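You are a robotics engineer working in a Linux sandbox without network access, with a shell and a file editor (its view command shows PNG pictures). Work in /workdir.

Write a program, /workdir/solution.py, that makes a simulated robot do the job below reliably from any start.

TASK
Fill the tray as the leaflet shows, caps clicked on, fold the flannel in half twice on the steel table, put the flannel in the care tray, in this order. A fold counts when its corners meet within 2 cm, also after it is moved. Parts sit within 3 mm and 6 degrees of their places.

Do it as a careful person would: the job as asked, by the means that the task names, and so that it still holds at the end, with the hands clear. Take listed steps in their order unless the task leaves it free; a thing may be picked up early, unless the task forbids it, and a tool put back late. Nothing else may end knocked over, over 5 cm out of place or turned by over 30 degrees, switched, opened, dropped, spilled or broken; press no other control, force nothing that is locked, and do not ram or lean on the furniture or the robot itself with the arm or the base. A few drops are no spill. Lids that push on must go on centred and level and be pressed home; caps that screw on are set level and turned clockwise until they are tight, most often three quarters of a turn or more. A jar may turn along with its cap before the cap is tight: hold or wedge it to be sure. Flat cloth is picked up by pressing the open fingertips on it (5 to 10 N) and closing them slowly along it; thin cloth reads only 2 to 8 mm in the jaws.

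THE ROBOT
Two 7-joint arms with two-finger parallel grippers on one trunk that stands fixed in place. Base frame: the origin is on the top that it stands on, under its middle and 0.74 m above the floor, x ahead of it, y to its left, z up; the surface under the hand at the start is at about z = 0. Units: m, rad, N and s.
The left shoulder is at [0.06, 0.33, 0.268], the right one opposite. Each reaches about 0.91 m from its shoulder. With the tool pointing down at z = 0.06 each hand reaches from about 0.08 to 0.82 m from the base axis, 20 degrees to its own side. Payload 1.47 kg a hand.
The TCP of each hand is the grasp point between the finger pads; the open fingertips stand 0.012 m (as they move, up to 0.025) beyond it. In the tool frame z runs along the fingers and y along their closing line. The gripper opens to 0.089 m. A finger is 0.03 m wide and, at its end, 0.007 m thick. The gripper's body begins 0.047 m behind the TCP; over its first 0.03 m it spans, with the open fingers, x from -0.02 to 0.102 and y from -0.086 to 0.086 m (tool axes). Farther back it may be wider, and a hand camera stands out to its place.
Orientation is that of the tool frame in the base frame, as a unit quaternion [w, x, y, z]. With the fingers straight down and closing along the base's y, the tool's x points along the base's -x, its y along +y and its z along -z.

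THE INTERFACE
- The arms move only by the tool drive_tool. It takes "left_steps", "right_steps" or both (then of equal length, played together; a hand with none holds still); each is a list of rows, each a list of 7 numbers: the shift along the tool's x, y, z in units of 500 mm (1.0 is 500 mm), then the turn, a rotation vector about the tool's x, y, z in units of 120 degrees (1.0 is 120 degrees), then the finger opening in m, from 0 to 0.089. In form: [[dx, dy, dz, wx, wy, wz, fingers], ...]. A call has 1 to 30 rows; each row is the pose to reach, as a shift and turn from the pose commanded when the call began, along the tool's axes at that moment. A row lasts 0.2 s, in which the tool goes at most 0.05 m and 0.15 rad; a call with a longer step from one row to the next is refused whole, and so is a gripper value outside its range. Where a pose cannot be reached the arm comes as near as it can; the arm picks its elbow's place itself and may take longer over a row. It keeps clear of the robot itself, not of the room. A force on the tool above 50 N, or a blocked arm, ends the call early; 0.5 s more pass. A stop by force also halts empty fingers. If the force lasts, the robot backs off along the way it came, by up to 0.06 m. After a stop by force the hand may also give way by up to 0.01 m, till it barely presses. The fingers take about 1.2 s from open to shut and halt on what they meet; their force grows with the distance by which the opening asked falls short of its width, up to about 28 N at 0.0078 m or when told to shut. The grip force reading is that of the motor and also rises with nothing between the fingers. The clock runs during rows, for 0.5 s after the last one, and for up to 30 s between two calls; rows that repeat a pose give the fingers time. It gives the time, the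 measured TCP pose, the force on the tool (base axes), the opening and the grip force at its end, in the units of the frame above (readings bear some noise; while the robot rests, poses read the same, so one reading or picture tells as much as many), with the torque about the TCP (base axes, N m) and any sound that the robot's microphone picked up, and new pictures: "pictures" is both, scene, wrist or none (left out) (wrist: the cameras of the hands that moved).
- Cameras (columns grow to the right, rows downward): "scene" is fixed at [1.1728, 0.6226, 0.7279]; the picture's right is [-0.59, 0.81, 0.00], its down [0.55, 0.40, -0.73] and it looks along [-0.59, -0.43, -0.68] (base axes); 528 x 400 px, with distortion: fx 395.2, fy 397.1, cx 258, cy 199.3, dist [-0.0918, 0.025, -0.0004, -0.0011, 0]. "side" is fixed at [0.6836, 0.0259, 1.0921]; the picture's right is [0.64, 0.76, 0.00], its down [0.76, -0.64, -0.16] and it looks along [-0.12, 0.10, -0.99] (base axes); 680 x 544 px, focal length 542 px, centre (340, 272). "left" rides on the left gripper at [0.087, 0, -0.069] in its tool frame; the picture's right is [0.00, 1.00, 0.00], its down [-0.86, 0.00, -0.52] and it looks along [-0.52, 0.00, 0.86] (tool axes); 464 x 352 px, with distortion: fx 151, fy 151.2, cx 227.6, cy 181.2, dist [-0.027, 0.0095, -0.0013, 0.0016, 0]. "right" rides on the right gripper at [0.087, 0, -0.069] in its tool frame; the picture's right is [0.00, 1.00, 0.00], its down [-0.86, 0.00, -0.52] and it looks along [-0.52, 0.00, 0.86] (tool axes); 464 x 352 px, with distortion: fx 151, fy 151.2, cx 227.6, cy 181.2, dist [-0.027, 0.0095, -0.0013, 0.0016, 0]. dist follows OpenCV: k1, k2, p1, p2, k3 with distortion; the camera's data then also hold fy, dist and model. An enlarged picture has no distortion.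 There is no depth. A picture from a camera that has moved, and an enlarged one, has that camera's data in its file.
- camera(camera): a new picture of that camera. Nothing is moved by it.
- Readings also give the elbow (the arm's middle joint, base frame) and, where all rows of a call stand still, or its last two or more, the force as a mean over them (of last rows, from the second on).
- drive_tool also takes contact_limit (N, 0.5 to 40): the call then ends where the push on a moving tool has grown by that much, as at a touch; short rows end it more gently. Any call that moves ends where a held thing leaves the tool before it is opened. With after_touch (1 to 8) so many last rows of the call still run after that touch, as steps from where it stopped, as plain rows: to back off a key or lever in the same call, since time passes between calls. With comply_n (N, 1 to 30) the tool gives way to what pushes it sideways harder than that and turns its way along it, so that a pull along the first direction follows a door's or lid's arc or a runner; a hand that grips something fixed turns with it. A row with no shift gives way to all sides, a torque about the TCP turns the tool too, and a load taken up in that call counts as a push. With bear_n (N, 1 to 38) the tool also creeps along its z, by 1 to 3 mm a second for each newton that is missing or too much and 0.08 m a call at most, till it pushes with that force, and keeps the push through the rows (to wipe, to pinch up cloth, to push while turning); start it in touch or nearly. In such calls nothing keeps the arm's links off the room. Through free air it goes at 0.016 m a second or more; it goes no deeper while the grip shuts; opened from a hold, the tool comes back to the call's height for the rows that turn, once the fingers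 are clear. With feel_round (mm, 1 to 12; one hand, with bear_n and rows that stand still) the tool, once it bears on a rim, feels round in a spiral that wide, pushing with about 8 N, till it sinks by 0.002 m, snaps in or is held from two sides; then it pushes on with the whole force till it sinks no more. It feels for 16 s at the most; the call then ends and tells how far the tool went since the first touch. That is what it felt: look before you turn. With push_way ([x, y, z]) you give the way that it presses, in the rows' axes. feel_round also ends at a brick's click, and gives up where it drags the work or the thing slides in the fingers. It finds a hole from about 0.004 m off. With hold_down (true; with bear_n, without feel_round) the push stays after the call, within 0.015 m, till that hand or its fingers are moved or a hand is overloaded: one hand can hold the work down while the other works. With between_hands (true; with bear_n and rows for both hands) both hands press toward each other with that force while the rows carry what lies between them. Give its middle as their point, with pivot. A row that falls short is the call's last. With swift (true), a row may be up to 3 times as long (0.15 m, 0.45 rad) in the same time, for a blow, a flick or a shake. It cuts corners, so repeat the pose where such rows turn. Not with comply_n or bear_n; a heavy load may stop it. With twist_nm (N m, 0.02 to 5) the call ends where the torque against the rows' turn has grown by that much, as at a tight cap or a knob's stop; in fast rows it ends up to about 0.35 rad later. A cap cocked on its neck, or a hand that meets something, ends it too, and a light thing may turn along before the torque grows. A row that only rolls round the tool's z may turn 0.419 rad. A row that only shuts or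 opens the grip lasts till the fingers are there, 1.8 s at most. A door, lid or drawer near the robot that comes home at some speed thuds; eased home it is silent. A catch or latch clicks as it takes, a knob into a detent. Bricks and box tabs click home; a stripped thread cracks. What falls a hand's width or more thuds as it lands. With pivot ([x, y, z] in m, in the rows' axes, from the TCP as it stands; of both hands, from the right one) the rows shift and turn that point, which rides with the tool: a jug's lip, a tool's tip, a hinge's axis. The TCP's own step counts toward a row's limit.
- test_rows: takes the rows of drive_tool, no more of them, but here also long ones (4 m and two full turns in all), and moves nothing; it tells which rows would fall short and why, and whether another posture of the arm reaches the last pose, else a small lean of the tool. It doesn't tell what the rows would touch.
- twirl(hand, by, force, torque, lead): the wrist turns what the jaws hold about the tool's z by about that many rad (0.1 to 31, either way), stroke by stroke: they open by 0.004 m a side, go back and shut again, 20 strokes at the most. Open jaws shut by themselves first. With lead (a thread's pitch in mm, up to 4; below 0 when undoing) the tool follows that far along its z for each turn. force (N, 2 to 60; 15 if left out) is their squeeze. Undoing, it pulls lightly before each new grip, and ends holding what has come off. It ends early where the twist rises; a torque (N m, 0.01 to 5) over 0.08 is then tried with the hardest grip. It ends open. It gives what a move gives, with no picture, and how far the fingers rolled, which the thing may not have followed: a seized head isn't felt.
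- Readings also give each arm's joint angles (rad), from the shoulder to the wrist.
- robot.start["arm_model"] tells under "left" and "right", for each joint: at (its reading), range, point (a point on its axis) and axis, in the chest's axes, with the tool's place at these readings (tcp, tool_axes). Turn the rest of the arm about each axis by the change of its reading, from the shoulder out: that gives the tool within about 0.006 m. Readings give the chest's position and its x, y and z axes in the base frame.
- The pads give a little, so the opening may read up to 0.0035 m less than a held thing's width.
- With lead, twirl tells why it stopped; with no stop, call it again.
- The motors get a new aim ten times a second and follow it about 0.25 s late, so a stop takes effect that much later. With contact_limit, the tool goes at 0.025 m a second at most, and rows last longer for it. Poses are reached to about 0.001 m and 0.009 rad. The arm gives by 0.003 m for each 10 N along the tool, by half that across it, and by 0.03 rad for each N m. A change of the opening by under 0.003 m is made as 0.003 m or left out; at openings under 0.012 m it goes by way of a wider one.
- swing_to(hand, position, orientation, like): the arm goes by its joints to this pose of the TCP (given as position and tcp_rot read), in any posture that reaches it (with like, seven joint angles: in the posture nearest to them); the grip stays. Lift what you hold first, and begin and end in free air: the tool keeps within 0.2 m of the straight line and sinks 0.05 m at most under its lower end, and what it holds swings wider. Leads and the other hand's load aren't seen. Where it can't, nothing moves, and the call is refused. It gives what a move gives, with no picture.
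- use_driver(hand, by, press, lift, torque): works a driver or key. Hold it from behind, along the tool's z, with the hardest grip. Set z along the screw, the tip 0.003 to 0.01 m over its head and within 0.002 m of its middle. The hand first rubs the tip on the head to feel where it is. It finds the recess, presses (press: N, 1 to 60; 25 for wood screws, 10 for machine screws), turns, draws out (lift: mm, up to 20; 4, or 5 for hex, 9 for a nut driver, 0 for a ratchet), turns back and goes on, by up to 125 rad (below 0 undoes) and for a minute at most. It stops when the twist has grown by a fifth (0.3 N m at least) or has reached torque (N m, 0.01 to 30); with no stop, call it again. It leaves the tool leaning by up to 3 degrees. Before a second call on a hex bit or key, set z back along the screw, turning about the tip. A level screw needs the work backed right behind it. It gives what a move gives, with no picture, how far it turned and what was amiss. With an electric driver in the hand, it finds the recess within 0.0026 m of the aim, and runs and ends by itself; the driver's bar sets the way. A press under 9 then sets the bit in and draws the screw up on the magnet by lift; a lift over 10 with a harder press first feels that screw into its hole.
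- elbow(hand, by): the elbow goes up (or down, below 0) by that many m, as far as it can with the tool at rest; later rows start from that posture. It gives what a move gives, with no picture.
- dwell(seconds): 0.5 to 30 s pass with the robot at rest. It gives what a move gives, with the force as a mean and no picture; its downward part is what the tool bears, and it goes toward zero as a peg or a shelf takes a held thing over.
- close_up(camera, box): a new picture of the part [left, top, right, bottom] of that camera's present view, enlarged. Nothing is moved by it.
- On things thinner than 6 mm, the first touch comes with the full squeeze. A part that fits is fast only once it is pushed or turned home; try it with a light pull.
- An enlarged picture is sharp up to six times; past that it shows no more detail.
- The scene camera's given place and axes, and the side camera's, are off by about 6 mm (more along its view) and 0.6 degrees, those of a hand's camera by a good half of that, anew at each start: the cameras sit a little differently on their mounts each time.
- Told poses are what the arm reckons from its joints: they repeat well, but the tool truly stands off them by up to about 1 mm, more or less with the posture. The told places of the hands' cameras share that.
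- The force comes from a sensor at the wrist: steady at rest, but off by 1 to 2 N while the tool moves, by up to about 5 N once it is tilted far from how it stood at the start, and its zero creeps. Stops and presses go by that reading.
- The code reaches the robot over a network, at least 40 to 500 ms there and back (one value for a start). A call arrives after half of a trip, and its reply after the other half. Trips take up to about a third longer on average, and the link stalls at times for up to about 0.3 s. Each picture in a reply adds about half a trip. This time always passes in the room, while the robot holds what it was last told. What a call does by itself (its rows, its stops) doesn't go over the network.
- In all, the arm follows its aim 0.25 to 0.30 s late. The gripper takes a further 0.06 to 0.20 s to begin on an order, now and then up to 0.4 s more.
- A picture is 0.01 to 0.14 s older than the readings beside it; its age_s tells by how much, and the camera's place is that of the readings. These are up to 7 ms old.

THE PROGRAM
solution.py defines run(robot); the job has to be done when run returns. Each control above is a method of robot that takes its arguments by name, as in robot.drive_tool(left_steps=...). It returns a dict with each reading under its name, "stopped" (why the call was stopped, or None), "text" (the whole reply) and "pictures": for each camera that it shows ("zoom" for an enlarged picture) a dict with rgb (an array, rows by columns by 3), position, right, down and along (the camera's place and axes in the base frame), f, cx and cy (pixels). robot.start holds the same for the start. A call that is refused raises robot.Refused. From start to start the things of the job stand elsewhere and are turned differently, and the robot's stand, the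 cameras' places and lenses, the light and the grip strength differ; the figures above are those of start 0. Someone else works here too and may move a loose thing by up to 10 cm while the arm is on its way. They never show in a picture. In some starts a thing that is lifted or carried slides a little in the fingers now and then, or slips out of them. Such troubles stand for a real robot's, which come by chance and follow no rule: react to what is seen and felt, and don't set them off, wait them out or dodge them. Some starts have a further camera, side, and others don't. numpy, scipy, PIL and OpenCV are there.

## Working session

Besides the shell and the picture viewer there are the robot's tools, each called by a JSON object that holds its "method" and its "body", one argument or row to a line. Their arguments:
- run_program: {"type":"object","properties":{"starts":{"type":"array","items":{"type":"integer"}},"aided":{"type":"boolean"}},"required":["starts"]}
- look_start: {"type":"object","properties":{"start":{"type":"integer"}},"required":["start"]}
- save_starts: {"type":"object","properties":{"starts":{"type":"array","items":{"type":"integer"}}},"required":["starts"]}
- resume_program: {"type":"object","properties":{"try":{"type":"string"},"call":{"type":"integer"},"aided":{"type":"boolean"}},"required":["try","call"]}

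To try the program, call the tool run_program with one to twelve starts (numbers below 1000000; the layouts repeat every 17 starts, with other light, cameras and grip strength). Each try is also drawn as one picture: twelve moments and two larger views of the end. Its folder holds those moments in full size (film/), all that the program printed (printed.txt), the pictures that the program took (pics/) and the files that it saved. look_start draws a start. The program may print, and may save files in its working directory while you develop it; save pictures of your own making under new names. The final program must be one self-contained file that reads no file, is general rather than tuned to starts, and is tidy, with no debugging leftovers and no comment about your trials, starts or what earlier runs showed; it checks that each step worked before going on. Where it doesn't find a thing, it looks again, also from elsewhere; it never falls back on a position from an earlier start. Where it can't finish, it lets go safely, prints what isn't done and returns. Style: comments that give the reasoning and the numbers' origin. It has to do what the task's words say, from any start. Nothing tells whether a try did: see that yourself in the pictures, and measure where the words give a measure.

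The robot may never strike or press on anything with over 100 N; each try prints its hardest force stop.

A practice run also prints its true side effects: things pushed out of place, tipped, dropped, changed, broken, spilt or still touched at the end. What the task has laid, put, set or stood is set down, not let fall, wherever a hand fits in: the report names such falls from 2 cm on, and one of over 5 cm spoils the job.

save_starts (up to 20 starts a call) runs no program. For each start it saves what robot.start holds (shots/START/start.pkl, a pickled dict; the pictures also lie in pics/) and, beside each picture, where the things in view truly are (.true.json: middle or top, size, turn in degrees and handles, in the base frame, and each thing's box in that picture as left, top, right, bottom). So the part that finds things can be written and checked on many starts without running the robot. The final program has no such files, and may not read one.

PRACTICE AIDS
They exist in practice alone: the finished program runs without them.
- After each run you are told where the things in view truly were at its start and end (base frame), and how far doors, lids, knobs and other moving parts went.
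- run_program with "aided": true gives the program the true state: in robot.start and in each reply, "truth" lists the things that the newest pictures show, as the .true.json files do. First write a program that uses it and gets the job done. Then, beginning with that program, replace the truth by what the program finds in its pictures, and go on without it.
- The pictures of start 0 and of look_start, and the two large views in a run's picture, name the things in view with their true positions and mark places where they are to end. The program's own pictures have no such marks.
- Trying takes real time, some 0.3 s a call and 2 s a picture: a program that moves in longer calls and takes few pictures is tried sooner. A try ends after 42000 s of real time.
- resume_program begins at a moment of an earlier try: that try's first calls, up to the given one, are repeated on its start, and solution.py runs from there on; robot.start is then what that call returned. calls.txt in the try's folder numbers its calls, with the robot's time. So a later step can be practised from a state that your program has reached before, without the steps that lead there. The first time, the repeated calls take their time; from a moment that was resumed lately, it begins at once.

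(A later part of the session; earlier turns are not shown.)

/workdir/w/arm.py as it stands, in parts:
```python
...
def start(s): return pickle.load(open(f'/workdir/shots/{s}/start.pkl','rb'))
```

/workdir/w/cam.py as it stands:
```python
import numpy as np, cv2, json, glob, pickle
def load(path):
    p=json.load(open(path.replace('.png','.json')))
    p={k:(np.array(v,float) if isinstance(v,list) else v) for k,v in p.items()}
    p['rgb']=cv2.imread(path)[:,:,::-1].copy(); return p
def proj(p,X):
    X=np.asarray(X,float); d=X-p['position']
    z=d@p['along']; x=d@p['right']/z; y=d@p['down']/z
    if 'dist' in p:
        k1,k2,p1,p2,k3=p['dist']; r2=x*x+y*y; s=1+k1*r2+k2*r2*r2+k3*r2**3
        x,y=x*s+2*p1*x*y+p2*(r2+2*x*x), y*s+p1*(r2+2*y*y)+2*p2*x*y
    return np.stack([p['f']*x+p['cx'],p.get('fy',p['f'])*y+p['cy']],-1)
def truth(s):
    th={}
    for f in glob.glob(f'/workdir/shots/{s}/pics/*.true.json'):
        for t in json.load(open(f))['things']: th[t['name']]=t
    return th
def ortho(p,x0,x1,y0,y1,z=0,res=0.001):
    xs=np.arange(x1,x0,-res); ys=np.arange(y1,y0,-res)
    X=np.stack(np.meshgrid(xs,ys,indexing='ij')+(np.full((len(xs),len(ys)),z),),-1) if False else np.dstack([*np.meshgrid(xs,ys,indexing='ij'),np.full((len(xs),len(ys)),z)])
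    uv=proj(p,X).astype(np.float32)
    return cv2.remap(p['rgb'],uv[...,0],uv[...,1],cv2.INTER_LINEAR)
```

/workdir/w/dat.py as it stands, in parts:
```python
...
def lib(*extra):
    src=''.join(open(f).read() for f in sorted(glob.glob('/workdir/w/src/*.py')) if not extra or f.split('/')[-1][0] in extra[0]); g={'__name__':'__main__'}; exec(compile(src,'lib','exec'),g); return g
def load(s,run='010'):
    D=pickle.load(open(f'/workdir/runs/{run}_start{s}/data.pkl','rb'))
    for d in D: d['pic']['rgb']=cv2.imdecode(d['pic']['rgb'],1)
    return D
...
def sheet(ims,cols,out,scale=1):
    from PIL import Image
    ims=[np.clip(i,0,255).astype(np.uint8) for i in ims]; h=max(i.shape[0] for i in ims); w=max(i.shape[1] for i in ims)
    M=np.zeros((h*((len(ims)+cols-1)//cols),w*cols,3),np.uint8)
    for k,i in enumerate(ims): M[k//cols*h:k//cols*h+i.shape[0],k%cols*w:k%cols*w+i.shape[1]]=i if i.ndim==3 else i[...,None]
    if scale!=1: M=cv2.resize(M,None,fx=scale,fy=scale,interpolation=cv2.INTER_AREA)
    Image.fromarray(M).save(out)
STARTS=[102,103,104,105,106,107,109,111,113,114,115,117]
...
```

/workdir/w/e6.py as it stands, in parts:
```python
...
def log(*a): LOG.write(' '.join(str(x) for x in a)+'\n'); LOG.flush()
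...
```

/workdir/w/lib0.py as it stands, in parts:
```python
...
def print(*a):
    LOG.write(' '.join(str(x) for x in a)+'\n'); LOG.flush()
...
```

```bash
cd /workdir && cat w/cl1.py w/e5.py; cat w/t8.py w/build.py w/dat.py
```

```text
import pickle
N=None; DATA=[]; SHOTS=[]
un=lambda x:x/np.linalg.norm(x)
U=e2(rad(45)); V=e2(rad(135))
def nearyaw(b,h,P,yaw,mod=2*np.pi,off=0):
    az=b.az(h,P)+off; return az+(yaw-az+mod/2)%mod-mod/2
def swivel(m,q):
    x,R,P,A=fk(m,q); s=np.array([.06,.33,.268]); a=P[4]-s; a/=np.linalg.norm(a); e=P[3]-s; e-=a*(e@a)
    up=np.array([0,0,1.])-a*a[2]; up/=np.linalg.norm(up); return round(np.degrees(np.arctan2(e@np.cross(up,a),e@up)))
def sw(b): return swivel(b.r.start['arm_model']['left'],b.last['left_joint angles'])
PARK=[*UV(.02,-.5),.25,rad(0),0,0,.06]
def prep(b):
    m=b.r.start['arm_model']['left']
    b.go({'left':[[N,N,.37,N,N,N,.06],[.58,.30,.33,rad(-45),0,0,N],[.66,.33,.25,rad(-45),0,0,N]],'right':[[N,N,.3,N,N,N,N],PARK,PARK]})
    q,e=ik(m,'left',b.p('left'),rad(-45),0,0,-.9)
    try: b.note(b.r.swing_to(hand='left',position=b.p('left').tolist(),orientation=quat(Rof(rad(-45))),like=q.tolist()))
    except b.r.Refused as e: print('refused',e)
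    print('swivel',sw(b)); b.cam('left'); I=np.array(b.truth['care tray inside']['top']); k=0
    for n,t in list(b.truth.items()):
        if n.endswith('cap') and toUV(t['centre'])[0]<.44:
            P=t['centre'][:2]; y=b.az('left',P); Q=I[:2]+UV(.085,-.07+.036*k); k+=1
            b.go({'left':[[*P,.13,y,0,0,.06],[*P,.028,y,0,0,.06]]}); b.grip('left',0)
            b.go({'left':[[*P,.13,y,0,0,0],[*Q,.13,rad(-45),0,0,0],[*Q,.034,N,0,0,0]]}); b.grip('left',.06); b.to('left',z=.14)
    print('prep done',b.last['t'],sw(b))
def OC(b): return np.array(b.truth['flannel']['own_corners'])
def save(p,tag): cv2.imwrite(f'v_{len(SHOTS):02d}_{tag}.png',p['rgb'][:,:,::-1]); SHOTS.append(tag)
def rep(b,tag):
    oc=OC(b); print(tag,'t',round(b.last['t']),'uvz',(1000*np.c_[toUV(oc),oc[:,2]]).round().astype(int).tolist(),b.truth['flannel']['lies_open'],b.truth['flannel']['top_z'],'w',b.last['left_width'],b.last['right_width'],'sw',sw(b))
def shot(b,tag,C,r=.2):
    save(b.look('scene',np.array(C,float),r),tag); rep(b,tag)
def wshot(b,h,tag,r=.05):
    p=b.look(h,b.p(h)+b.R(h)@[0,0,.025],r); save(p,tag); keep(b,tag,p,h); return p
def keep(b,tag,p,h):
    DATA.append(dict(tag=tag,pic=p,h=h,p=b.p(h),R=b.R(h),truth=b.truth['flannel'])); pickle.dump(DATA,open('data.pkl','wb'))
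def top(b,tag,C,H=.33,r=.22):
    "left camera over C, right hand parked"
    y=nearyaw(b,'left',C,rad(-45))
    b.go({'left':[[N,N,max(.13,b.p('left')[2]),N,N,N,N],campose_to([*C[:2],H],y,rad(15),.089)],'right':[[N,N,max(.13,b.p('right')[2]),N,N,N,N],PARK]})
    p=b.look('left',[*C[:2],0],r); save(p,tag); keep(b,tag,p,'left'); rep(b,tag); return p
def teal(p):
    L=np.log(cv2.GaussianBlur(p['rgb'].astype(np.float32),(0,0),.8)+8); return L[...,1]-.65*L[...,0]-.35*L[...,2]
def bisector(p,c,r=.04):
    g=np.dstack(np.meshgrid(np.arange(-r,r,.001),np.arange(-r,r,.001))); X=np.dstack([g+c[:2],np.full(g.shape[:2],c[2])]); uv=proj(p,X).astype(np.float32)
    m=(cv2.remap(teal(p),uv[...,0],uv[...,1],1)>.3)&(np.linalg.norm(g,axis=2)<r); d=g[m].mean(0); return np.arctan2(d[1],d[0])
def pinch(b,hs,w0,f=7,pin=None):
    "pin: hand -> base direction toward the finger that stays still"
    b.note(b.r.drive_tool(**{h+'_steps':[[0,0,0,0,0,0,w0]]*3 for h in hs},bear_n=f)); t=b.last['t']; z=[b.p(h)[2].round(4) for h in hs]
    ws=list(np.linspace(w0,0,int(w0/.004)+1)[1:]); rows={}
    for h in hs:
        d=b.R(h).T@[*pin[h],0] if pin else np.zeros(3)
        rows[h+'_steps']=[[*(d*(w0-w)/2/.5).tolist(),0,0,0,float(w)] for w in ws+[0]]; b.w[h]=0
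    r=b.note(b.r.drive_tool(**rows,bear_n=f))
    print('pinch',r['stopped'],'dt',round(b.last['t']-t,1),'z0',z,[(h,b.last[h+'_width'],(1000*toUV(b.p(h))).round(),b.p(h)[2].round(4),b.F(h)[2]) for h in hs])
def site(b):
    T=b.truth['steel table']; vmin=toUV(T['top'])[1]-.345; tr=b.truth['care tray']; a=rad(tr['yaw'])
    um=min(toUV(np.array(tr['centre'][:2])+i*.125*e2(a)+j*.1375*e2(a+np.pi/2))[0] for i in(-1,1) for j in(-1,1))
    return min(um-.175,.24),vmin+.185
def release(b,hs,w=.05):
    b.go({h:[[N,N,N,N,N,N,w]] for h in hs},hold=1)
def flatten(b,i,j,p):
    oc=OC(b)
    if toUV(oc[i])[0]<toUV(oc[j])[0]: i,j=j,i
    st={}; pin={}; fin={}
    for h,k,a1 in (('left',i,rad(180)),('right',j,rad(90))):
        a=bisector(p,oc[k]); P=oc[k][:2]+.015*e2(a); pin[h]=e2(a)
        da=wrap(a1-a); y=nearyaw(b,h,P,a+np.pi/2+da/2,np.pi)-da/2; fin[h]=y+da
        st[h]=[[*P,.15,y,0,0,.06],[*P,oc[k][2]+.033,y,0,0,.06]]; print(h,k,'bis',np.degrees([a,y,y+da]).round())
    b.go(st); pinch(b,SH,.06); wshot(b,'left','pinchL'); wshot(b,'right','pinchR')
    u,v=site(b)
    def go(pts,**kw):
        return b.go({'left':[[*UV(u+hw,v),z,fin['left'],0,0,0] for hw,v,z in pts],'right':[[*UV(u-hw,v),z,fin['right'],0,0,0] for hw,v,z in pts]},**kw)
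    b.go({h:[[N,N,.2,N,N,N,N]] for h in SH},step=.035)
    go([(.115,v+.15,.37)],step=.035); shot(b,'hang',[*UV(u,v+.15),.2])
    if min(b.last['left_width'],b.last['right_width'])<.0008: print('lost')
    go([(.16,v+.15,.37)],step=.005,contact_limit=2); hw=np.linalg.norm(b.p('left')-b.p('right'))/2-.003; print('hw',hw,b.F('left'),b.F('right'))
    go([(hw,v+.2,.37)],step=.03); shot(b,'taut',[*UV(u,v+.2),.2])
    go([(hw,v+.17,.32),(hw,v-.07,.08),(hw,v-.135,.04)],step=.035); shot(b,'laid',[*UV(u,v),.02])
    release(b,SH); return top(b,'flat',UV(u,v))
def fold1(b,var):
    oc=OC(b)[:,:2]; o=np.argsort(toUV(oc)[:,1]); A=sorted(oc[o[:2]],key=lambda p:-toUV(p)[0]); B=sorted(oc[o[2:]],key=lambda p:-toUV(p)[0]); C=[*oc.mean(0),.02]
    st={};pin={};paths={}; w0=.05
    for h,a,c,ao,co in (('left',A[0],B[0],A[1],B[1]),('right',A[1],B[1],A[0],B[0])):
        e=un(ao-a); n=un(c-a); ye=nearyaw(b,h,a,np.arctan2(e[1],e[0])); tilt=0
        if var in 'abc':
            P=a+.018*e+.02*n; y=ye; pin[h]=n; G=P+(0 if var=='a' else .025*n); Q=c+.018*un(co-c)-.045*n-(.025*n if var=='a' else 0)
            if var=='c': tilt=rad(35)*np.sign(Rof(y)[:2,1]@n)
        if var=='d': P=a+.022*e+.016*n; y=nearyaw(b,h,a,np.arctan2(n[1],n[0]),np.pi); pin[h]=e; G=P+.025*e; Q=c+.047*un(co-c)-.025*n
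        if var=='f':
            d=un(e+n); w0=.06; P=a+.015*d; y=nearyaw(b,h,a,np.arctan2(d[1],d[0])+np.pi/2,np.pi); pin[h]=d; G=P+.03*d; Q=c+.032*un(co-c)-.032*n
        if var=='e':
            P=(a+c)/2+.018*e; y=ye; G=P
            paths[h]=[[*P,.19,y,0,0,0],[*(P+.06*n),.19,y,0,0,0],[*(P+.04*n),.15,y,0,0,0],[*(P-.08*n),.06,y,0,0,0],[*(P-.12*n),.04,y,0,0,0]]
        else:
            paths[h]=[[*(G+(Q-G)*s),z,y,0,tilt*k,0] for s,z,k in((.08,.07,0),(.42,.135,.5),(.58,.135,.8),(.9,.07,1),(1,.042,1))]
        st[h]=[[*P,.13,y,0,0,w0],[*P,.036,y,0,0,w0]]
    b.go(st); pinch(b,SH,w0,pin=None if var in 'ae' else pin); wshot(b,'right','f1pinch')
    b.go({h:p[:2] for h,p in paths.items()},step=.025); shot(b,'f1up',C)
    b.go({h:p[2:] for h,p in paths.items()},step=.025); wshot(b,'right','f1down',.07); rep(b,'f1down')
    release(b,SH); top(b,'fold1',OC(b).mean(0))
def fold2(b,var):
    oc=OC(b)[:,:2]; o=np.argsort(toUV(oc)[:,0]); a=oc[o[:2]].mean(0); c=oc[o[2:]].mean(0); n=un(c-a); e=np.array([n[1],-n[0]]); C=[*oc.mean(0),.02]
    e*=np.sign(e@(np.array(b.truth['flannel']['centre'][:2])-a)); h='right'; w0=.06
    y=nearyaw(b,h,a,np.arctan2(e[1],e[0]),np.pi); tilt=rad(35)*np.sign(Rof(y)[:2,1]@n)*(var=='t')
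    if var in 'pt':
        P=a+.065*e+.02*n; G=P+.03*n; Q=c+.065*e-.05*n
        pa=[[*(G+(Q-G)*s),z,y,0,tilt*k,0] for s,z,k in((.08,.07,0),(.42,.135,.5),(.58,.135,.8),(.9,.08,1),(1,.052,1))]
    else:
        P=(a+c)/2+.07*e; pa=[[*P,.19,y,0,0,0],[*(P+.06*n),.19,y,0,0,0],[*(P+.04*n),.15,y,0,0,0],[*(P-.08*n),.06,y,0,0,0],[*(P-.12*n),.045,y,0,0,0]]
    b.go({'left':[[.5,.25,.3,N,0,0,N]]}); b.go({h:[[*P,.12,y,0,0,w0],[*P,.045,y,0,0,w0]]}); pinch(b,[h],w0,f=9,pin={h:n} if var in 'pt' else None); wshot(b,h,'f2pinch')
    b.go({h:pa[:2]},step=.025); shot(b,'f2up',C); b.go({h:pa[2:]},step=.025); shot(b,'f2down',C)
    release(b,[h],.06); top(b,'fold2',np.array(b.truth['flannel']['centre']),r=.16); shot(b,'end',b.truth['flannel']['centre'],.13)
def run(robot):
    b=Bot(robot); k=layout(robot); prep(b)
    var={1:'ap',2:'bp',3:'ct',4:'dm',6:'em',7:'fp',9:'at',10:'bm',11:'cp',12:'dt',15:'ep',16:'ft'}[k]; print('variant',k,var)
    p=top(b,'heap',np.array(b.truth['flannel']['centre']))
    for n in range(2):
        p=flatten(b,2,3,p)
        if b.truth['flannel']['lies_open']>.9: break
    else: return
    fold1(b,var[0]); fold2(b,var[1])
from dat import *
g=lib('abcdg'); globals().update({k:v for k,v in g.items() if k!='__name__'})
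ims=[]; R=np.array([[1,1],[-1,1]])/2**.5
def one(p,tool,t,name,show):
    v=View(p,tool,np.zeros(6)); c=np.array(t['centre'][:2]); sh=Shape(v,c,.004); oc=np.array(t['own_corners'])[:,:2]; T=sh.tips
    pairs=sorted([(T[a]+T[b]+sh.edge_likeness(a,b),a,b) for a in T for b in T if a!=b and np.linalg.norm(sh.points[a]-sh.points[b])>.15],reverse=True)[:3]
    nm=lambda i:(lambda d:f'{d.argmin()}({d.min()*1000:.0f})')(np.linalg.norm(oc-sh.points[i],axis=1))
    print(name,'whole',sh.whole,'spread',sh.is_spread(),round(sh.area/SIDE**2,2),(sh.sides(.78)*1000).round(),*([f'{nm(a)}>{nm(b)}:{q:.2f}' for q,a,b in pairs] if not sh.is_spread() and 'fold' not in name else []))
    if show:
        im=v.rgb.copy(); [cv2.circle(im,tuple(u.astype(int)),0,(255,0,255),-1) for u in v.project(at_height(sh.points,.004))]
        for i in T: a,b=v.project(at_height([sh.points[i],sh.points[i]+.03*way(sh.inward(i))],.004)).astype(int); cv2.line(im,tuple(a),tuple(b),(255,255,0)); cv2.putText(im,'%.2f'%T[i],tuple(a),0,.4,(255,255,255))
        ims.append(im)
for s in [2,3,4,6,7,9,10,11,12,15,16]:
    for d in pickle.load(open(f'/workdir/runs/008_start{s}/data.pkl','rb')):
        if d['tag'] in('heap','flat') and not (s==15 and d['tag']=='flat'): one(d['pic'],(d['p'],d['R'],.089),d['truth'],f"{s} {d['tag']}",d['tag']=='heap' and s in(3,4,7,9,11,16))
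sheet(ims,3,'m1.png')
import sys,glob
src=''.join(open(f).read() for f in sorted(glob.glob('/workdir/w/src/*.py')))
for d in sys.argv[1:]: src+='\n\n'+open(f'/workdir/w/{d}.py').read()
open('/workdir/solution.py','w').write(src); compile(src,'s','exec'); print(len(src.splitlines()),'lines')
import pickle,cv2,numpy as np,sys,glob
sys.path.insert(0,'/workdir/w')
def lib(*extra):
    src=''.join(open(f).read() for f in sorted(glob.glob('/workdir/w/src/*.py')) if not extra or f.split('/')[-1][0] in extra[0]); g={'__name__':'__main__'}; exec(compile(src,'lib','exec'),g); return g
def load(s,run='010'):
    D=pickle.load(open(f'/workdir/runs/{run}_start{s}/data.pkl','rb'))
    for d in D: d['pic']['rgb']=cv2.imdecode(d['pic']['rgb'],1)
    return D
def mount(s,run='010'):
    l=[l for l in open(f'/workdir/runs/{run}_start{s}/log.txt') if l.startswith('mount')][0]; return np.array(l.split('[')[1].split(']')[0].split(),float)
def sheet(ims,cols,out,scale=1):
    from PIL import Image
    ims=[np.clip(i,0,255).astype(np.uint8) for i in ims]; h=max(i.shape[0] for i in ims); w=max(i.shape[1] for i in ims)
    M=np.zeros((h*((len(ims)+cols-1)//cols),w*cols,3),np.uint8)
    for k,i in enumerate(ims): M[k//cols*h:k//cols*h+i.shape[0],k%cols*w:k%cols*w+i.shape[1]]=i if i.ndim==3 else i[...,None]
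    if scale!=1: M=cv2.resize(M,None,fx=scale,fy=scale,interpolation=cv2.INTER_AREA)
    Image.fromarray(M).save(out)
STARTS=[102,103,104,105,106,107,109,111,113,114,115,117]
COL={'antiseptic spray bottle':'orange','mouth drops bottle':'blue','wound gel jar':'white','wound powder shaker':'yellow','swab tube':'red'}
NAME={(c,'bottle'):n for n,c in COL.items()}; NAME.update({(c,'cap'):c+' cap' for c in COL.values()}); KEY={n:k for k,n in NAME.items()}
np.set_printoptions(precision=2,suppress=True,linewidth=200)
```

```bash
cd /workdir && cat w/fake.py w/fk.sh; sed -n 1,30p w/e6.py; ls runs/010_start102 runs/008_start2
```

```text
"offline tray world: kinematics, crude contact, painter renderer"
import sys,pickle,os,time; sys.path.insert(0,'/workdir/w'); import numpy as np, cv2
from scipy.spatial.transform import Rotation as Rot
from cam import truth,proj
from dat import lib,NAME
G=lib(); globals().update({k:G[k] for k in 'Part Tray Leaflet Scene UP SIZES SQUARE TRAY_HALF BAY_HALF BAY_Y DECK_Z SEAT_Z FLOOR_Z at_height circle replace hand_points tip_length unit way'.split()})
RGB=dict(red=(170,35,30),orange=(230,110,30),yellow=(220,185,40),blue=(35,75,180),white=(225,222,215))
class Fake:
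    class Refused(Exception): pass
    def __init__(s,k,seed=0,pdrop=0):
        s.start=pickle.load(open(f'/workdir/shots/{k}/start.pkl','rb')); T=truth(k); s.now=dict(s.start); s.rng=np.random.default_rng(seed); s.pdrop=pdrop; s.n=0
        s.w=Scene(); s.w.tray=Tray(np.array(T['care tray']['centre'][:2]),np.radians(T['care tray']['yaw'])); L=T['leaflet']; y=np.radians(L['yaw'])
        s.w.leaflet=Leaflet(np.array(L['centre'][:2])-.0965*way(y+np.pi/2),y); s.edge=np.array(T['steel table']['top'][:2])@way(np.radians(135))-.375
        s.parts={}
        for (c,kd),n in NAME.items():
            p=np.array(T[n]['centre'][:2]) if n in T else np.array([.8,.1]); s.parts[f'{c} {kd}']=Part(c,kd,at_height(p,0))
        s.heap=np.array(T['flannel']['own_corners'])[[0,1,2,3]]; s.held=None; s.snapped=set(); s.mount=s.rng.normal(0,.003,3); s.moved=False; s.drops=0; s.warned=0
    def fk(s,h,q):
        m=s.start['arm_model'][h]; R=np.eye(3); t=np.array([0,0,.268]); P=[];A=[]
        for p,a,d in zip(np.array(m['point']),np.array(m['axis']),np.asarray(q)-m['at']):
            P.append(R@p+t); A.append(R@a); Q=cv2.Rodrigues(a/np.linalg.norm(a)*d)[0]; t=t+R@(p-Q@p); R=R@Q
        return R@m['tcp']+t, R@np.array(m['tool_axes']).T, np.array(P), np.array(A)
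    def R(s,h): return Rot.from_quat(np.roll(s.now[h+'_tcp_rot'],-1)).as_matrix()
    def floor(s,p):
        seat=s.w.seat(p); off=np.linalg.norm((p.base-seat.base)[:2])
        if p.upright and off<.0013: return seat.base[2]
        if p.upright and off<.012: return DECK_Z if p.kind=='bottle' else SEAT_Z+SIZES[p.colour][1]
        return s.w.ground(p.middle[:2])
    def low(s,p): return min(p.base[2],p.top[2])-p.radius*np.sqrt(max(0,1-p.axis[2]**2))*(not p.upright)
    def settle(s,n,axis=None):
        p=s.parts[n]; a=p.axis if axis is None else axis; a=UP*np.sign(a[2]) if abs(a[2])>.9 else unit(a*[1,1,0]); f=s.floor(p)
        if axis is None and s.low(p)-f>.02: print('   FALL',n,round(s.low(p)-f,3))
        xy=s.w.seat(p).base[:2] if f==s.w.seat(p).base[2] else p.middle[:2]
        s.parts[n]=replace(p,axis=a,base=at_height(xy,f+(p.height/2 if a[2] else p.radius))-p.height/2*a); s.held=None
    def place(s,p,R):
        if s.held: n,b,a=s.held; s.parts[n]=replace(s.parts[n],base=p+R@b,axis=R@a)
    def touch(s,p,R,w):
        if s.held and s.low(s.parts[s.held[0]])<s.floor(s.parts[s.held[0]]): return 'held'
        H=p+hand_points(w)@R.T
        if H[:,2].min()<-.0005: return 'table'
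        if s.w.tray.distance(H).min()<-.002: return 'tray'
        for n,q in s.parts.items():
            if (not s.held or n!=s.held[0]) and np.linalg.norm(q.middle-p)<.2 and q.distance(H).min()<-.0015 and (q.holds(H).any() or q.kind=='cap'): return n
    def drive_tool(s,**kw):
        stop=None; heard=''
        for h in('left','right'):
            rows=kw.get(h+'_steps')
            if not rows: continue
            assert len(rows)<=30; p0=np.array(s.now[h+'_position']); R0=s.R(h); q=np.array(s.now[h+'_joint angles']); pp,Rp=p0,R0; w=s.now[h+'_width']; n=len(rows)
            for r in rows:
                r=np.array(r); p=p0+R0@r[:3]*.5; R=R0@Rot.from_rotvec(r[3:6]*np.radians(120)).as_matrix(); assert np.linalg.norm(p-pp)<.0501 and Rot.from_matrix(R@Rp.T).magnitude()<.151 and 0<=r[6]<=.089,(r,p-pp)
                if h=='left':
                    if s.held and r[6]>w+.002: s.settle(s.held[0])
                    if not s.held and r[6]<w:
                        for nm,t in s.parts.items():
                            c=(np.linspace(t.base,t.top,15)-p)@R; k=(abs(c[:,0])<.017)&(abs(c[:,1])<w/2)&(c[:,2]<.025+(t.radius if not t.upright else 0))&(c[:,2]>-.01)
                            if k.any() and r[6]<2*t.radius<w: s.held=(nm,(t.base-p)@R*[1,0,1]+s.rng.normal(0,.0007,3)*[1,0,1],unit(t.axis@R*[1,0,1]))
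                    w=2*s.parts[s.held[0]].radius-.001 if s.held else r[6]
                    if not s.held and kw.get('contact_limit')==8:
                        for nm,t in s.parts.items():
                            if np.linalg.norm((t.middle-pp-.025*R[:,2])[:2])<.012 and t.distance(pp+.025*R[:,2])<.005: s.parts[nm]=t.moved((p-pp)*[1,1,0])
                    if 'feel_round' in kw and s.held:
                        t=s.parts[s.held[0]]; d=(s.w.seat(t).base-t.base)*[1,1,0]
                        if np.linalg.norm(d)<.005: p=p0=p+d
                    for f in np.linspace(0,1,int(np.linalg.norm(p-pp)/.0005)+2)[1:] if 'contact_limit' in kw else [1]:
                        x=pp+f*(p-pp); s.place(x,R); t=s.touch(x,R,w)
                        if t and 'contact_limit' in kw and (p-pp)[2]<-1e-5:
                            stop='touch'; p=x
                            if 'cap' in t and kw['contact_limit']>25 and t not in s.snapped: heard='snap'; s.snapped.add(t)
                            elif t!='held' and 'cap' not in t: print('   touched',t)
                            break
                        elif t and (p-pp)[2]<=1e-5 and kw.get('contact_limit')!=8 and np.linalg.norm(p-pp)>1e-4: print('   BUMP',t,round(s.now['t']))
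                    if s.held and p[2]>.085 and s.rng.random()<s.pdrop and s.drops<3:
                        nm=s.held[0]; t=s.parts[nm]; s.drops+=1
                        for _ in range(99):
                            xy=t.middle[:2]+s.rng.normal(0,.03+_*.002,2); ring=circle(at_height(xy,.02),t.height/2+.003 if t.kind=='bottle' else t.radius+.004)[0]
                            if s.w.tray.distance(ring).min()>0 and xy@way(np.radians(135))>s.edge+.04 and s.w.leaflet.distance(ring).min()>.02 and min(o.distance(ring).min() for m,o in s.parts.items() if m!=nm)>0: break
                        s.parts[nm]=replace(t,base=at_height(xy,.1)); a=at_height(way(s.rng.uniform(0,7)),0) if t.kind=='bottle' or s.rng.random()<.4 else UP*s.rng.choice([-1,1])
                        s.settle(nm,a); heard='thud'; w=r[6]; print('   DROP',nm,s.parts[nm].middle.round(3),a.round(1))
                else: w=r[6]
                pp,Rp=p,R
                for _ in range(2):
                    x,Rc,P,A=s.fk(h,q); J=np.vstack([np.cross(A,x-P).T,A.T]); q=q+J.T@np.linalg.solve(J@J.T+1e-4*np.eye(6),np.r_[p-x,Rot.from_matrix(R@Rc.T).as_rotvec()])
                if (np.abs(q[[0,1,2,4,6]])>[3.05,2.03,3.05,3.05,3.05]).any() or q[3]<.1 or q[5]<.1 or P[3][2]<.14: 
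                    if s.now['t']>s.warned: print('   LIMIT',h,q.round(1),round(s.now['t'])); s.warned=s.now['t']+5
                if stop: break
            s.now.update({h+'_position':p.tolist(),h+'_tcp_rot':np.roll(Rot.from_matrix(R).as_quat(),1).tolist(),h+'_width':w,h+'_joint angles':q.tolist()})
        s.now['t']+=.2*n+.7; s.now['stopped']=stop; return dict(s.now,heard=heard)
    def swing_to(s,hand,position,orientation,like): s.now[hand+'_joint angles']=like; s.now['t']+=2; s.now['stopped']=None; return dict(s.now)
    def pic(s,h):
        R=s.R(h); c=dict(s.start['pictures'][h]); c.update(position=s.now[h+'_position']+R@np.array([.087,0,-.069]),right=R[:,1],down=R@np.array([-.8557,0,-.5174]),along=R@np.array([-.5174,0,.8557])); return c
    def render(s,c):
        t=dict(c,position=c['position']+s.R('left')@s.mount); eye=t['position']; im=np.zeros((704,928,3),np.uint8); im[:]=(130,115,90); tr=s.w.tray
        def poly(P,col,hull=False):
            P=np.array(P)
            if not hull: P=np.concatenate([np.linspace(a,b,40) for a,b in zip(P,np.roll(P,-1,0))])
            z=(P-eye)@t['along']; P=P+np.maximum(.25*np.linalg.norm(P-eye,axis=1)-z,0)[:,None]*t['along']; uv=(np.clip(proj(t,P)*2+.5,-2e4,2e4)*16).astype(np.int32)
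            cv2.fillPoly(im,[cv2.convexHull(uv) if hull else uv],tuple(map(float,col)),cv2.LINE_8,4)
        poly(G['Frame'](s.edge*way(np.radians(135)),np.radians(45)).to_base([[-.3,0,0],[1.1,0,0],[1.1,.75,0],[-.3,.75,0]]),(110,112,115))
        poly(s.heap,(45,135,130),True); poly(s.w.leaflet.face(SQUARE[:,0]*.21,(SQUARE[:,1]>0)*.297),(215,200,175))
        box=lambda h,y,z:tr.to_base(at_height(SQUARE*h+[0,y],z)); poly(np.r_[box(TRAY_HALF,0,0),box(TRAY_HALF,0,DECK_Z)],(30,45,28),True); poly(box(TRAY_HALF,0,DECK_Z),(75,100,65)); poly(box(BAY_HALF,BAY_Y,DECK_Z),(45,65,40))
        for cl,z in SIZES.items(): poly(circle(tr.socket(cl),z[0]+.0041)[0],RGB[cl],True); poly(circle(tr.socket(cl),z[0]+.0008)[0],(20,28,18),True)
        segs=[]
        for p in s.parts.values():
            rims=p.rims.copy(); rims[0,0]=p.radius
            if p.upright and p.kind=='bottle' and np.linalg.norm((p.base-s.w.seat(p).base)[:2])<.003: rims[:,1]=np.maximum(rims[:,1],DECK_Z-p.base[2])
            L=[]
            for i,((r0,z0),(r1,z1)) in enumerate(zip(rims,rims[1:])):
                white=p.kind=='bottle' and (z0>=SIZES[p.colour][3]-.0004 or (i==1 and p.colour!='white')); col=np.array(RGB['white' if white else p.colour])*(.72 if abs(r0-r1)<.0005 else 1)
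                L.append((np.r_[circle(p.base+z0*p.axis,r0,p.axis)[0],circle(p.base+z1*p.axis,r1,p.axis)[0]],col,(z0+z1)/2))
            e=(eye-p.base)@p.axis; L.sort(key=lambda l:-abs(l[2]-e))
            if e>p.height: L.append((circle(p.top,rims[-1,0],p.axis)[0],RGB[p.colour] if p.kind=='cap' else (190,190,185),0))
            if e<0: L.append((circle(p.base,p.radius,p.axis)[0],RGB[p.colour],0)); L+=[(circle(p.base,p.rims[0,0],p.axis)[0],np.array(RGB[p.colour])*.65,0)]*(p.kind=='cap')
            segs.append((np.linalg.norm(p.middle-eye),L))
        for _,L in sorted(segs,key=lambda x:-x[0]):
            for P,col,_ in L: poly(P,col,True)
        im=cv2.GaussianBlur(cv2.resize(im,(464,352),interpolation=cv2.INTER_AREA).astype(np.float32),(0,0),.7)+s.rng.normal(0,2,(352,464,3)); s.n+=1; s.now['t']+=.3
        c['rgb']=np.clip(im,0,255).astype(np.uint8); s.last=c['rgb']; return c
    def camera(s,camera): return dict(text='',pictures={camera:s.render(s.pic(camera))})
    def close_up(s,camera,box):
        c=s.pic(camera); k=464/(box[2]-box[0]); c.pop('dist'); c.pop('fy'); c.update(f=c['f']*k,cx=(c['cx']-box[0])*k,cy=(c['cy']-box[1])*k); return dict(text='',pictures={'zoom':s.render(c)})
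def trace(r):
    F=G['Filler']; ch=F.check_hold
    def check(s,*a):
        h0=s.carried(); v=ch(s,*a); h=s.carried(); t=r.parts[str(h)]; r.ims.append(r.last)
        print(round(r.now['t']),h,'before',(h0.base-t.base)*1e3,'after',(h.base-t.base)*1e3,np.degrees(h.axis-t.axis),'tray',(s.scene.tray.socket(h.colour)-r.w.tray.socket(h.colour))[:2]*1e3); return v
    r.ims=[]; S=G['Scout']; rec=S.recognise; sd=F.set_down
    def recog(s,part,views,reach,*a,**k):
        o=rec(s,part,views,reach,*a,**k); part=part[0]; t=r.parts[str(part)]
        if r.drops and (o is None or len(views)>1): print('  rec',len(views),part,'true',t.axis.round(1),'guess',part.axis.round(1),(part.middle-t.middle)*1e3,'->',o and (o.axis.round(1),(o.middle-t.middle)*1e3)); r.ims.append(r.last)
        return o
    def setd(s): sd(s); print('  set down, pitch',np.degrees(s.arms.pose('left')[4]).round())
    ch_=F.choose
    def choose(s,part,*a,**k):
        st=ch_(s,part,*a,**k)
        if st.room<-.003:
            H=st.position+hand_points(st.opening)@G['tool_axes'](st.yaw,st.pitch).T; print('  room',np.degrees([st.yaw,st.pitch]),st.room,'z',H[:,2].min(),'tray',s.scene.tray.distance(H).min(),'leaf',s.scene.leaflet.distance(H).min(),{str(o):o.distance(H).min().round(3) for o in s.scene.others(part) if o.distance(H).min()<.01})
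        return st
    so=S.sort_out
    def sort(s,v):
        so(s,v)
        for n,t in r.parts.items():
            if n not in map(str,s.scene.placed) and (n not in s.scene.loose or np.linalg.norm(s.scene.loose[n].middle-t.middle)>.02): print('  sort: missed',n,t.middle.round(2),n in s.scene.loose,[round(float(q),2) for q,o in s.options if str(o)==n and np.linalg.norm(o.middle-t.middle)<.02 and q>0][:5],sorted([round(float(q),2) for q,o in s.options if str(o)==n])[-3:]); r.ims+=[x.rgb for x in v[:9:3]]
    S.sort_out=sort; F.choose=choose; S.recognise=recog; F.set_down=setd
if __name__=='__main__':
    r=Fake(int(sys.argv[1]),int(sys.argv[2]),float(sys.argv[3])); t=time.time(); len(sys.argv)>4 and trace(r); G['run'](r); len(sys.argv)>4 and __import__('dat').sheet(r.ims[:12],4,'/workdir/w/m1.png',.8); cv2.imwrite('/workdir/w/m2.png',r.last[...,::-1])
    print('END',sys.argv[1:],'robot s',round(r.now['t']),'pics',r.n,'real',round(time.time()-t),'off',[n for n,p in r.parts.items() if np.linalg.norm(p.base-r.w.seat(p).base)>.002],'snapped',len(r.snapped))
# usage: fk.sh PDROP layout...
p=$1; shift; printf "%s\n" "$@" | xargs -P2 -I{} sh -c "OMP_NUM_THREADS=1 timeout 500 python3 /workdir/w/fake.py {} {} $p > /tmp/fk_{}.txt 2>&1"; for k in "$@"; do uniq /tmp/fk_$k.txt | tail -${N:-12} | cut -c1-170; done
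import pickle; K=KEEP
np.set_printoptions(precision=4,suppress=True,linewidth=200)
LOG=open('log.txt','w'); DATA=[]; QS=[]; TRUTH={}
def log(*a): LOG.write(' '.join(str(x) for x in a)+'\n'); LOG.flush()
NAME={('orange','bottle'):'antiseptic spray bottle',('blue','bottle'):'mouth drops bottle',('white','bottle'):'wound gel jar',('yellow','bottle'):'wound powder shaker',('red','bottle'):'swab tube'}
def tname(p): return NAME.get((p.colour,p.kind),str(p))
_call=Arms.call
def call(self,control,**kw):
    try: r=_call(self,control,**kw)
    except self.robot.Refused as e: log('REFUSED',e); raise
    QS.append((self.now['t'],self.now['left_joint angles']))
    for t in r.get('truth') or []:
        o=TRUTH.get(t['name'])
        if o and 'centre' in t and np.linalg.norm(np.array(t['centre'])-o['centre'])>.004 and t['name']!=CUR[0]: log('   MOVED',t['name'],o['centre'],t['centre'],'t',self.now['t'],'tcp',self.now['left_position'])
        TRUTH[t['name']]=t
    ex=set(r)-set(self.robot.start)-{'truth'}
    if r.get('stopped') or any('mean' not in k and 'allow' not in k for k in ex): log('   ',control,r.get('stopped') and r['stopped'][:110],str({k:r[k] for k in ex if 'mean' not in k and 'allow' not in k})[:300])
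    return r
_swing=Arms.swing
def swing(self,h,q):
    q0=self.joints(h); t=self.now['t']; p=self.position(h); ok=_swing(self,h,q); log('twist',ok,p,q0,'like',q,'got',self.joints(h)[:3],round(self.now['t']-t,1)); return ok
Arms.swing=swing
Arms.call=call; CUR=['']
def keep(tag,v,arms,**kw):
    p=dict(v.picture); p['rgb']=cv2.imencode('.png',p['rgb'])[1]
    DATA.append(dict(tag=tag,pic=p,tool=v.tool,truth=dict(TRUTH),w=arms.width('left'),q=arms.joints('left'),**kw)); return v
class Scene:
    def standing(s): return [p for p in s.parts if p.base is not None]
    def room(s,pts,others,table):
        d=[s.leaflet.distance(pts+k*UP).min()-.02 for k in (0,.1)]
runs/008_start2:
calls.txt
data.pkl
film
film.png
log.txt
pics
printed.txt
solution.py
v_00_heap.png
v_01_pinchL.png
v_02_pinchR.png
v_03_hang.png
v_04_taut.png
v_05_laid.png
v_06_flat.png
v_07_f1pinch.png
v_08_f1up.png
v_09_f1down.png
v_10_fold1.png
v_11_f2pinch.png
v_12_f2up.png
v_13_f2down.png
v_14_fold2.png
v_15_end.png

runs/010_start102:
calls.txt
data.pkl
film
film.png
log.txt
pics
printed.txt
qs.pkl
solution.py
```

```bash
cd /workdir/w && cat > t9.py <<'EOF'
from dat import *
g=lib('abcdg'); globals().update({k:v for k,v in g.items() if k!='__name__'})
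ims=[]
for s in [4,6,9,16]:
    for d in pickle.load(open(f'/workdir/runs/008_start{s}/data.pkl','rb')):
        if d['tag']=='heap':
            rgb=d['pic']['rgb'].astype(np.float32); r,gr,b=cv2.split(np.log(cv2.GaussianBlur(rgb,(0,0),.7)+8)); I=np.minimum(gr,b)-r; J=gr-.65*r-.35*b
            ims+= [rgb, cv2.applyColorMap(np.clip((I+.4)*200,0,255).astype(np.uint8),cv2.COLORMAP_TURBO)[...,::-1], cv2.applyColorMap(np.clip((J+.4)*200,0,255).astype(np.uint8),cv2.COLORMAP_TURBO)[...,::-1]]
            print(s,np.percentile(I,[10,25,50]),np.percentile(J,[10,25,50]))
sheet(ims,3,'m1.png',.8)
EOF
python3 t9.py
```

```text
4 [-0.13 -0.12 -0.11] [-0.01 -0.01 -0.  ]
6 [-0.09 -0.07 -0.04] [0.   0.01 0.01]
9 [-0.1  -0.07  0.  ] [0.   0.01 0.01]
16 [-0.17 -0.16 -0.1 ] [-0.01 -0.    0.01]
```

View /workdir/w/m1.png

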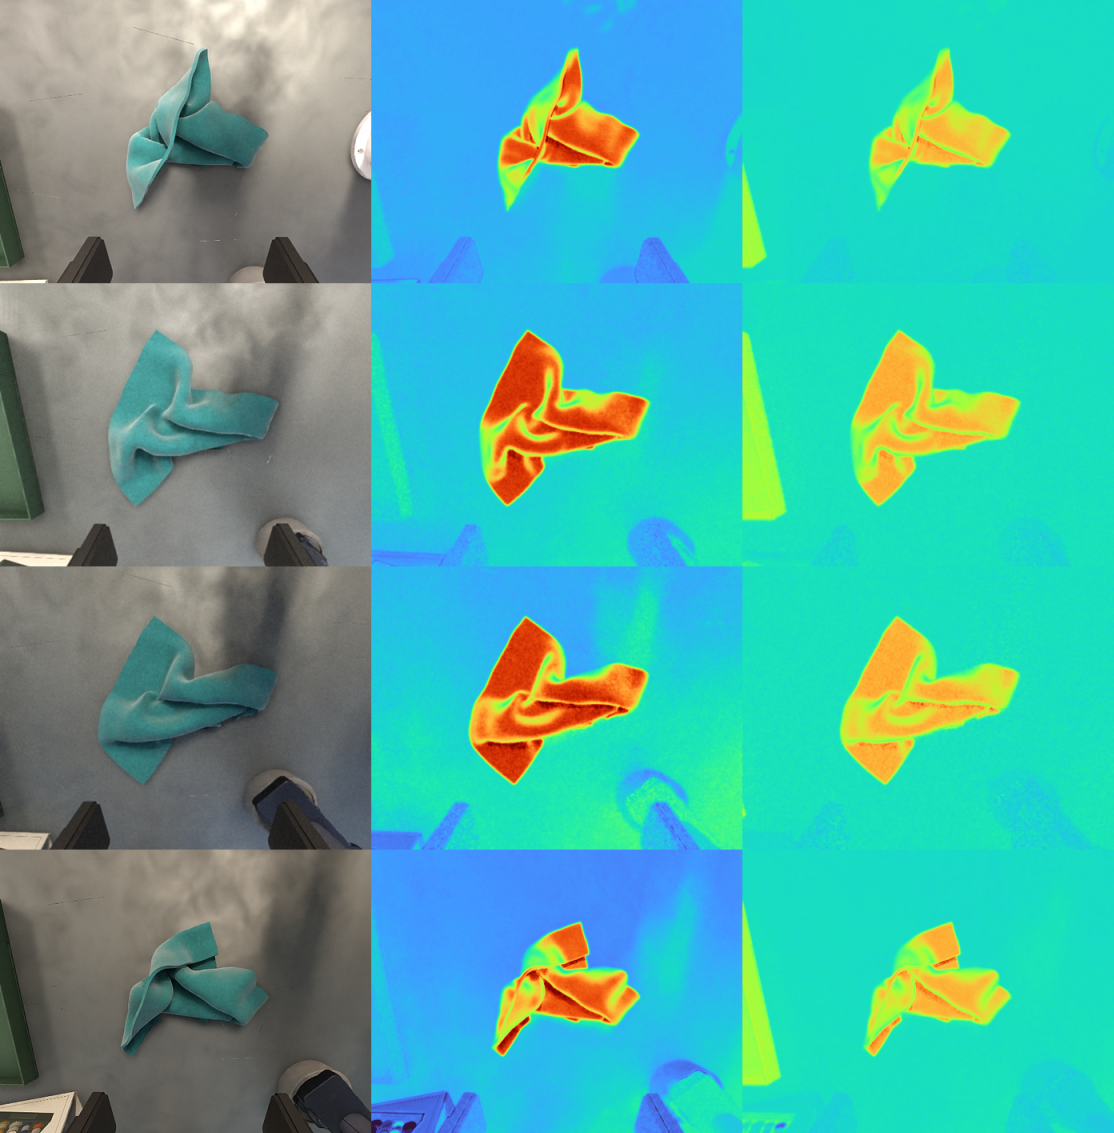

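```bash
cd /workdir/w && cat > t9.py <<'EOF'
from dat import *
import glob
out=[]
for f in sorted(glob.glob('/workdir/shots/*/start.pkl')):
    p=pickle.load(open(f,'rb'))['pictures']['left']; r,gr,b=cv2.split(np.log(cv2.GaussianBlur(p['rgb'].astype(np.float32),(0,0),.7)+8)); J=gr-.65*r-.35*b; m=(J>.25)&(b-r>.3); t=(J>.2)&(b-r<.1)
    out.append((np.median(J),np.percentile((gr-b)[m],95) if m.sum()>50 else 0,np.percentile((gr-b)[t],10) if t.sum()>50 else 0))
for s in STARTS:
    p=load(s)[0]['pic']; r,gr,b=cv2.split(np.log(cv2.GaussianBlur(p['rgb'].astype(np.float32),(0,0),.7)+8)); J=gr-.65*r-.35*b; m=(J>.25)&(b-r>.3); t=(J>.2)&(b-r<.1)
    out.append((np.median(J),np.percentile((gr-b)[m],95) if m.sum()>50 else 0,np.percentile((gr-b)[t],10) if t.sum()>50 else 0))
print(np.array(out).T)
EOF
python3 t9.py
```

```text
[[ 0.02  0.    0.    0.04  0.01 -0.07  0.01  0.03 -0.    0.01 -0.01 -0.    0.05  0.    0.01  0.02  0.01  0.01  0.03  0.03 -0.01 -0.   -0.02 -0.    0.02  0.05  0.01  0.01 -0.01]
 [ 0.1   0.08  0.02  0.    0.05  0.    0.05  0.04  0.07  0.09  0.02  0.04  0.07  0.03 -0.    0.    0.04  0.11  0.09  0.04  0.05  0.08  0.11  0.13  0.08  0.04  0.06  0.07  0.03]
 [ 0.26  0.32  0.24  0.48  0.23  0.36  0.26  0.23  0.24  0.25  0.33  0.24  0.48  0.19  0.19  0.52  0.45  0.23  0.27  0.21  0.3   0.23  0.27  0.28  0.31  0.23  0.29  0.25  0.21]]
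```

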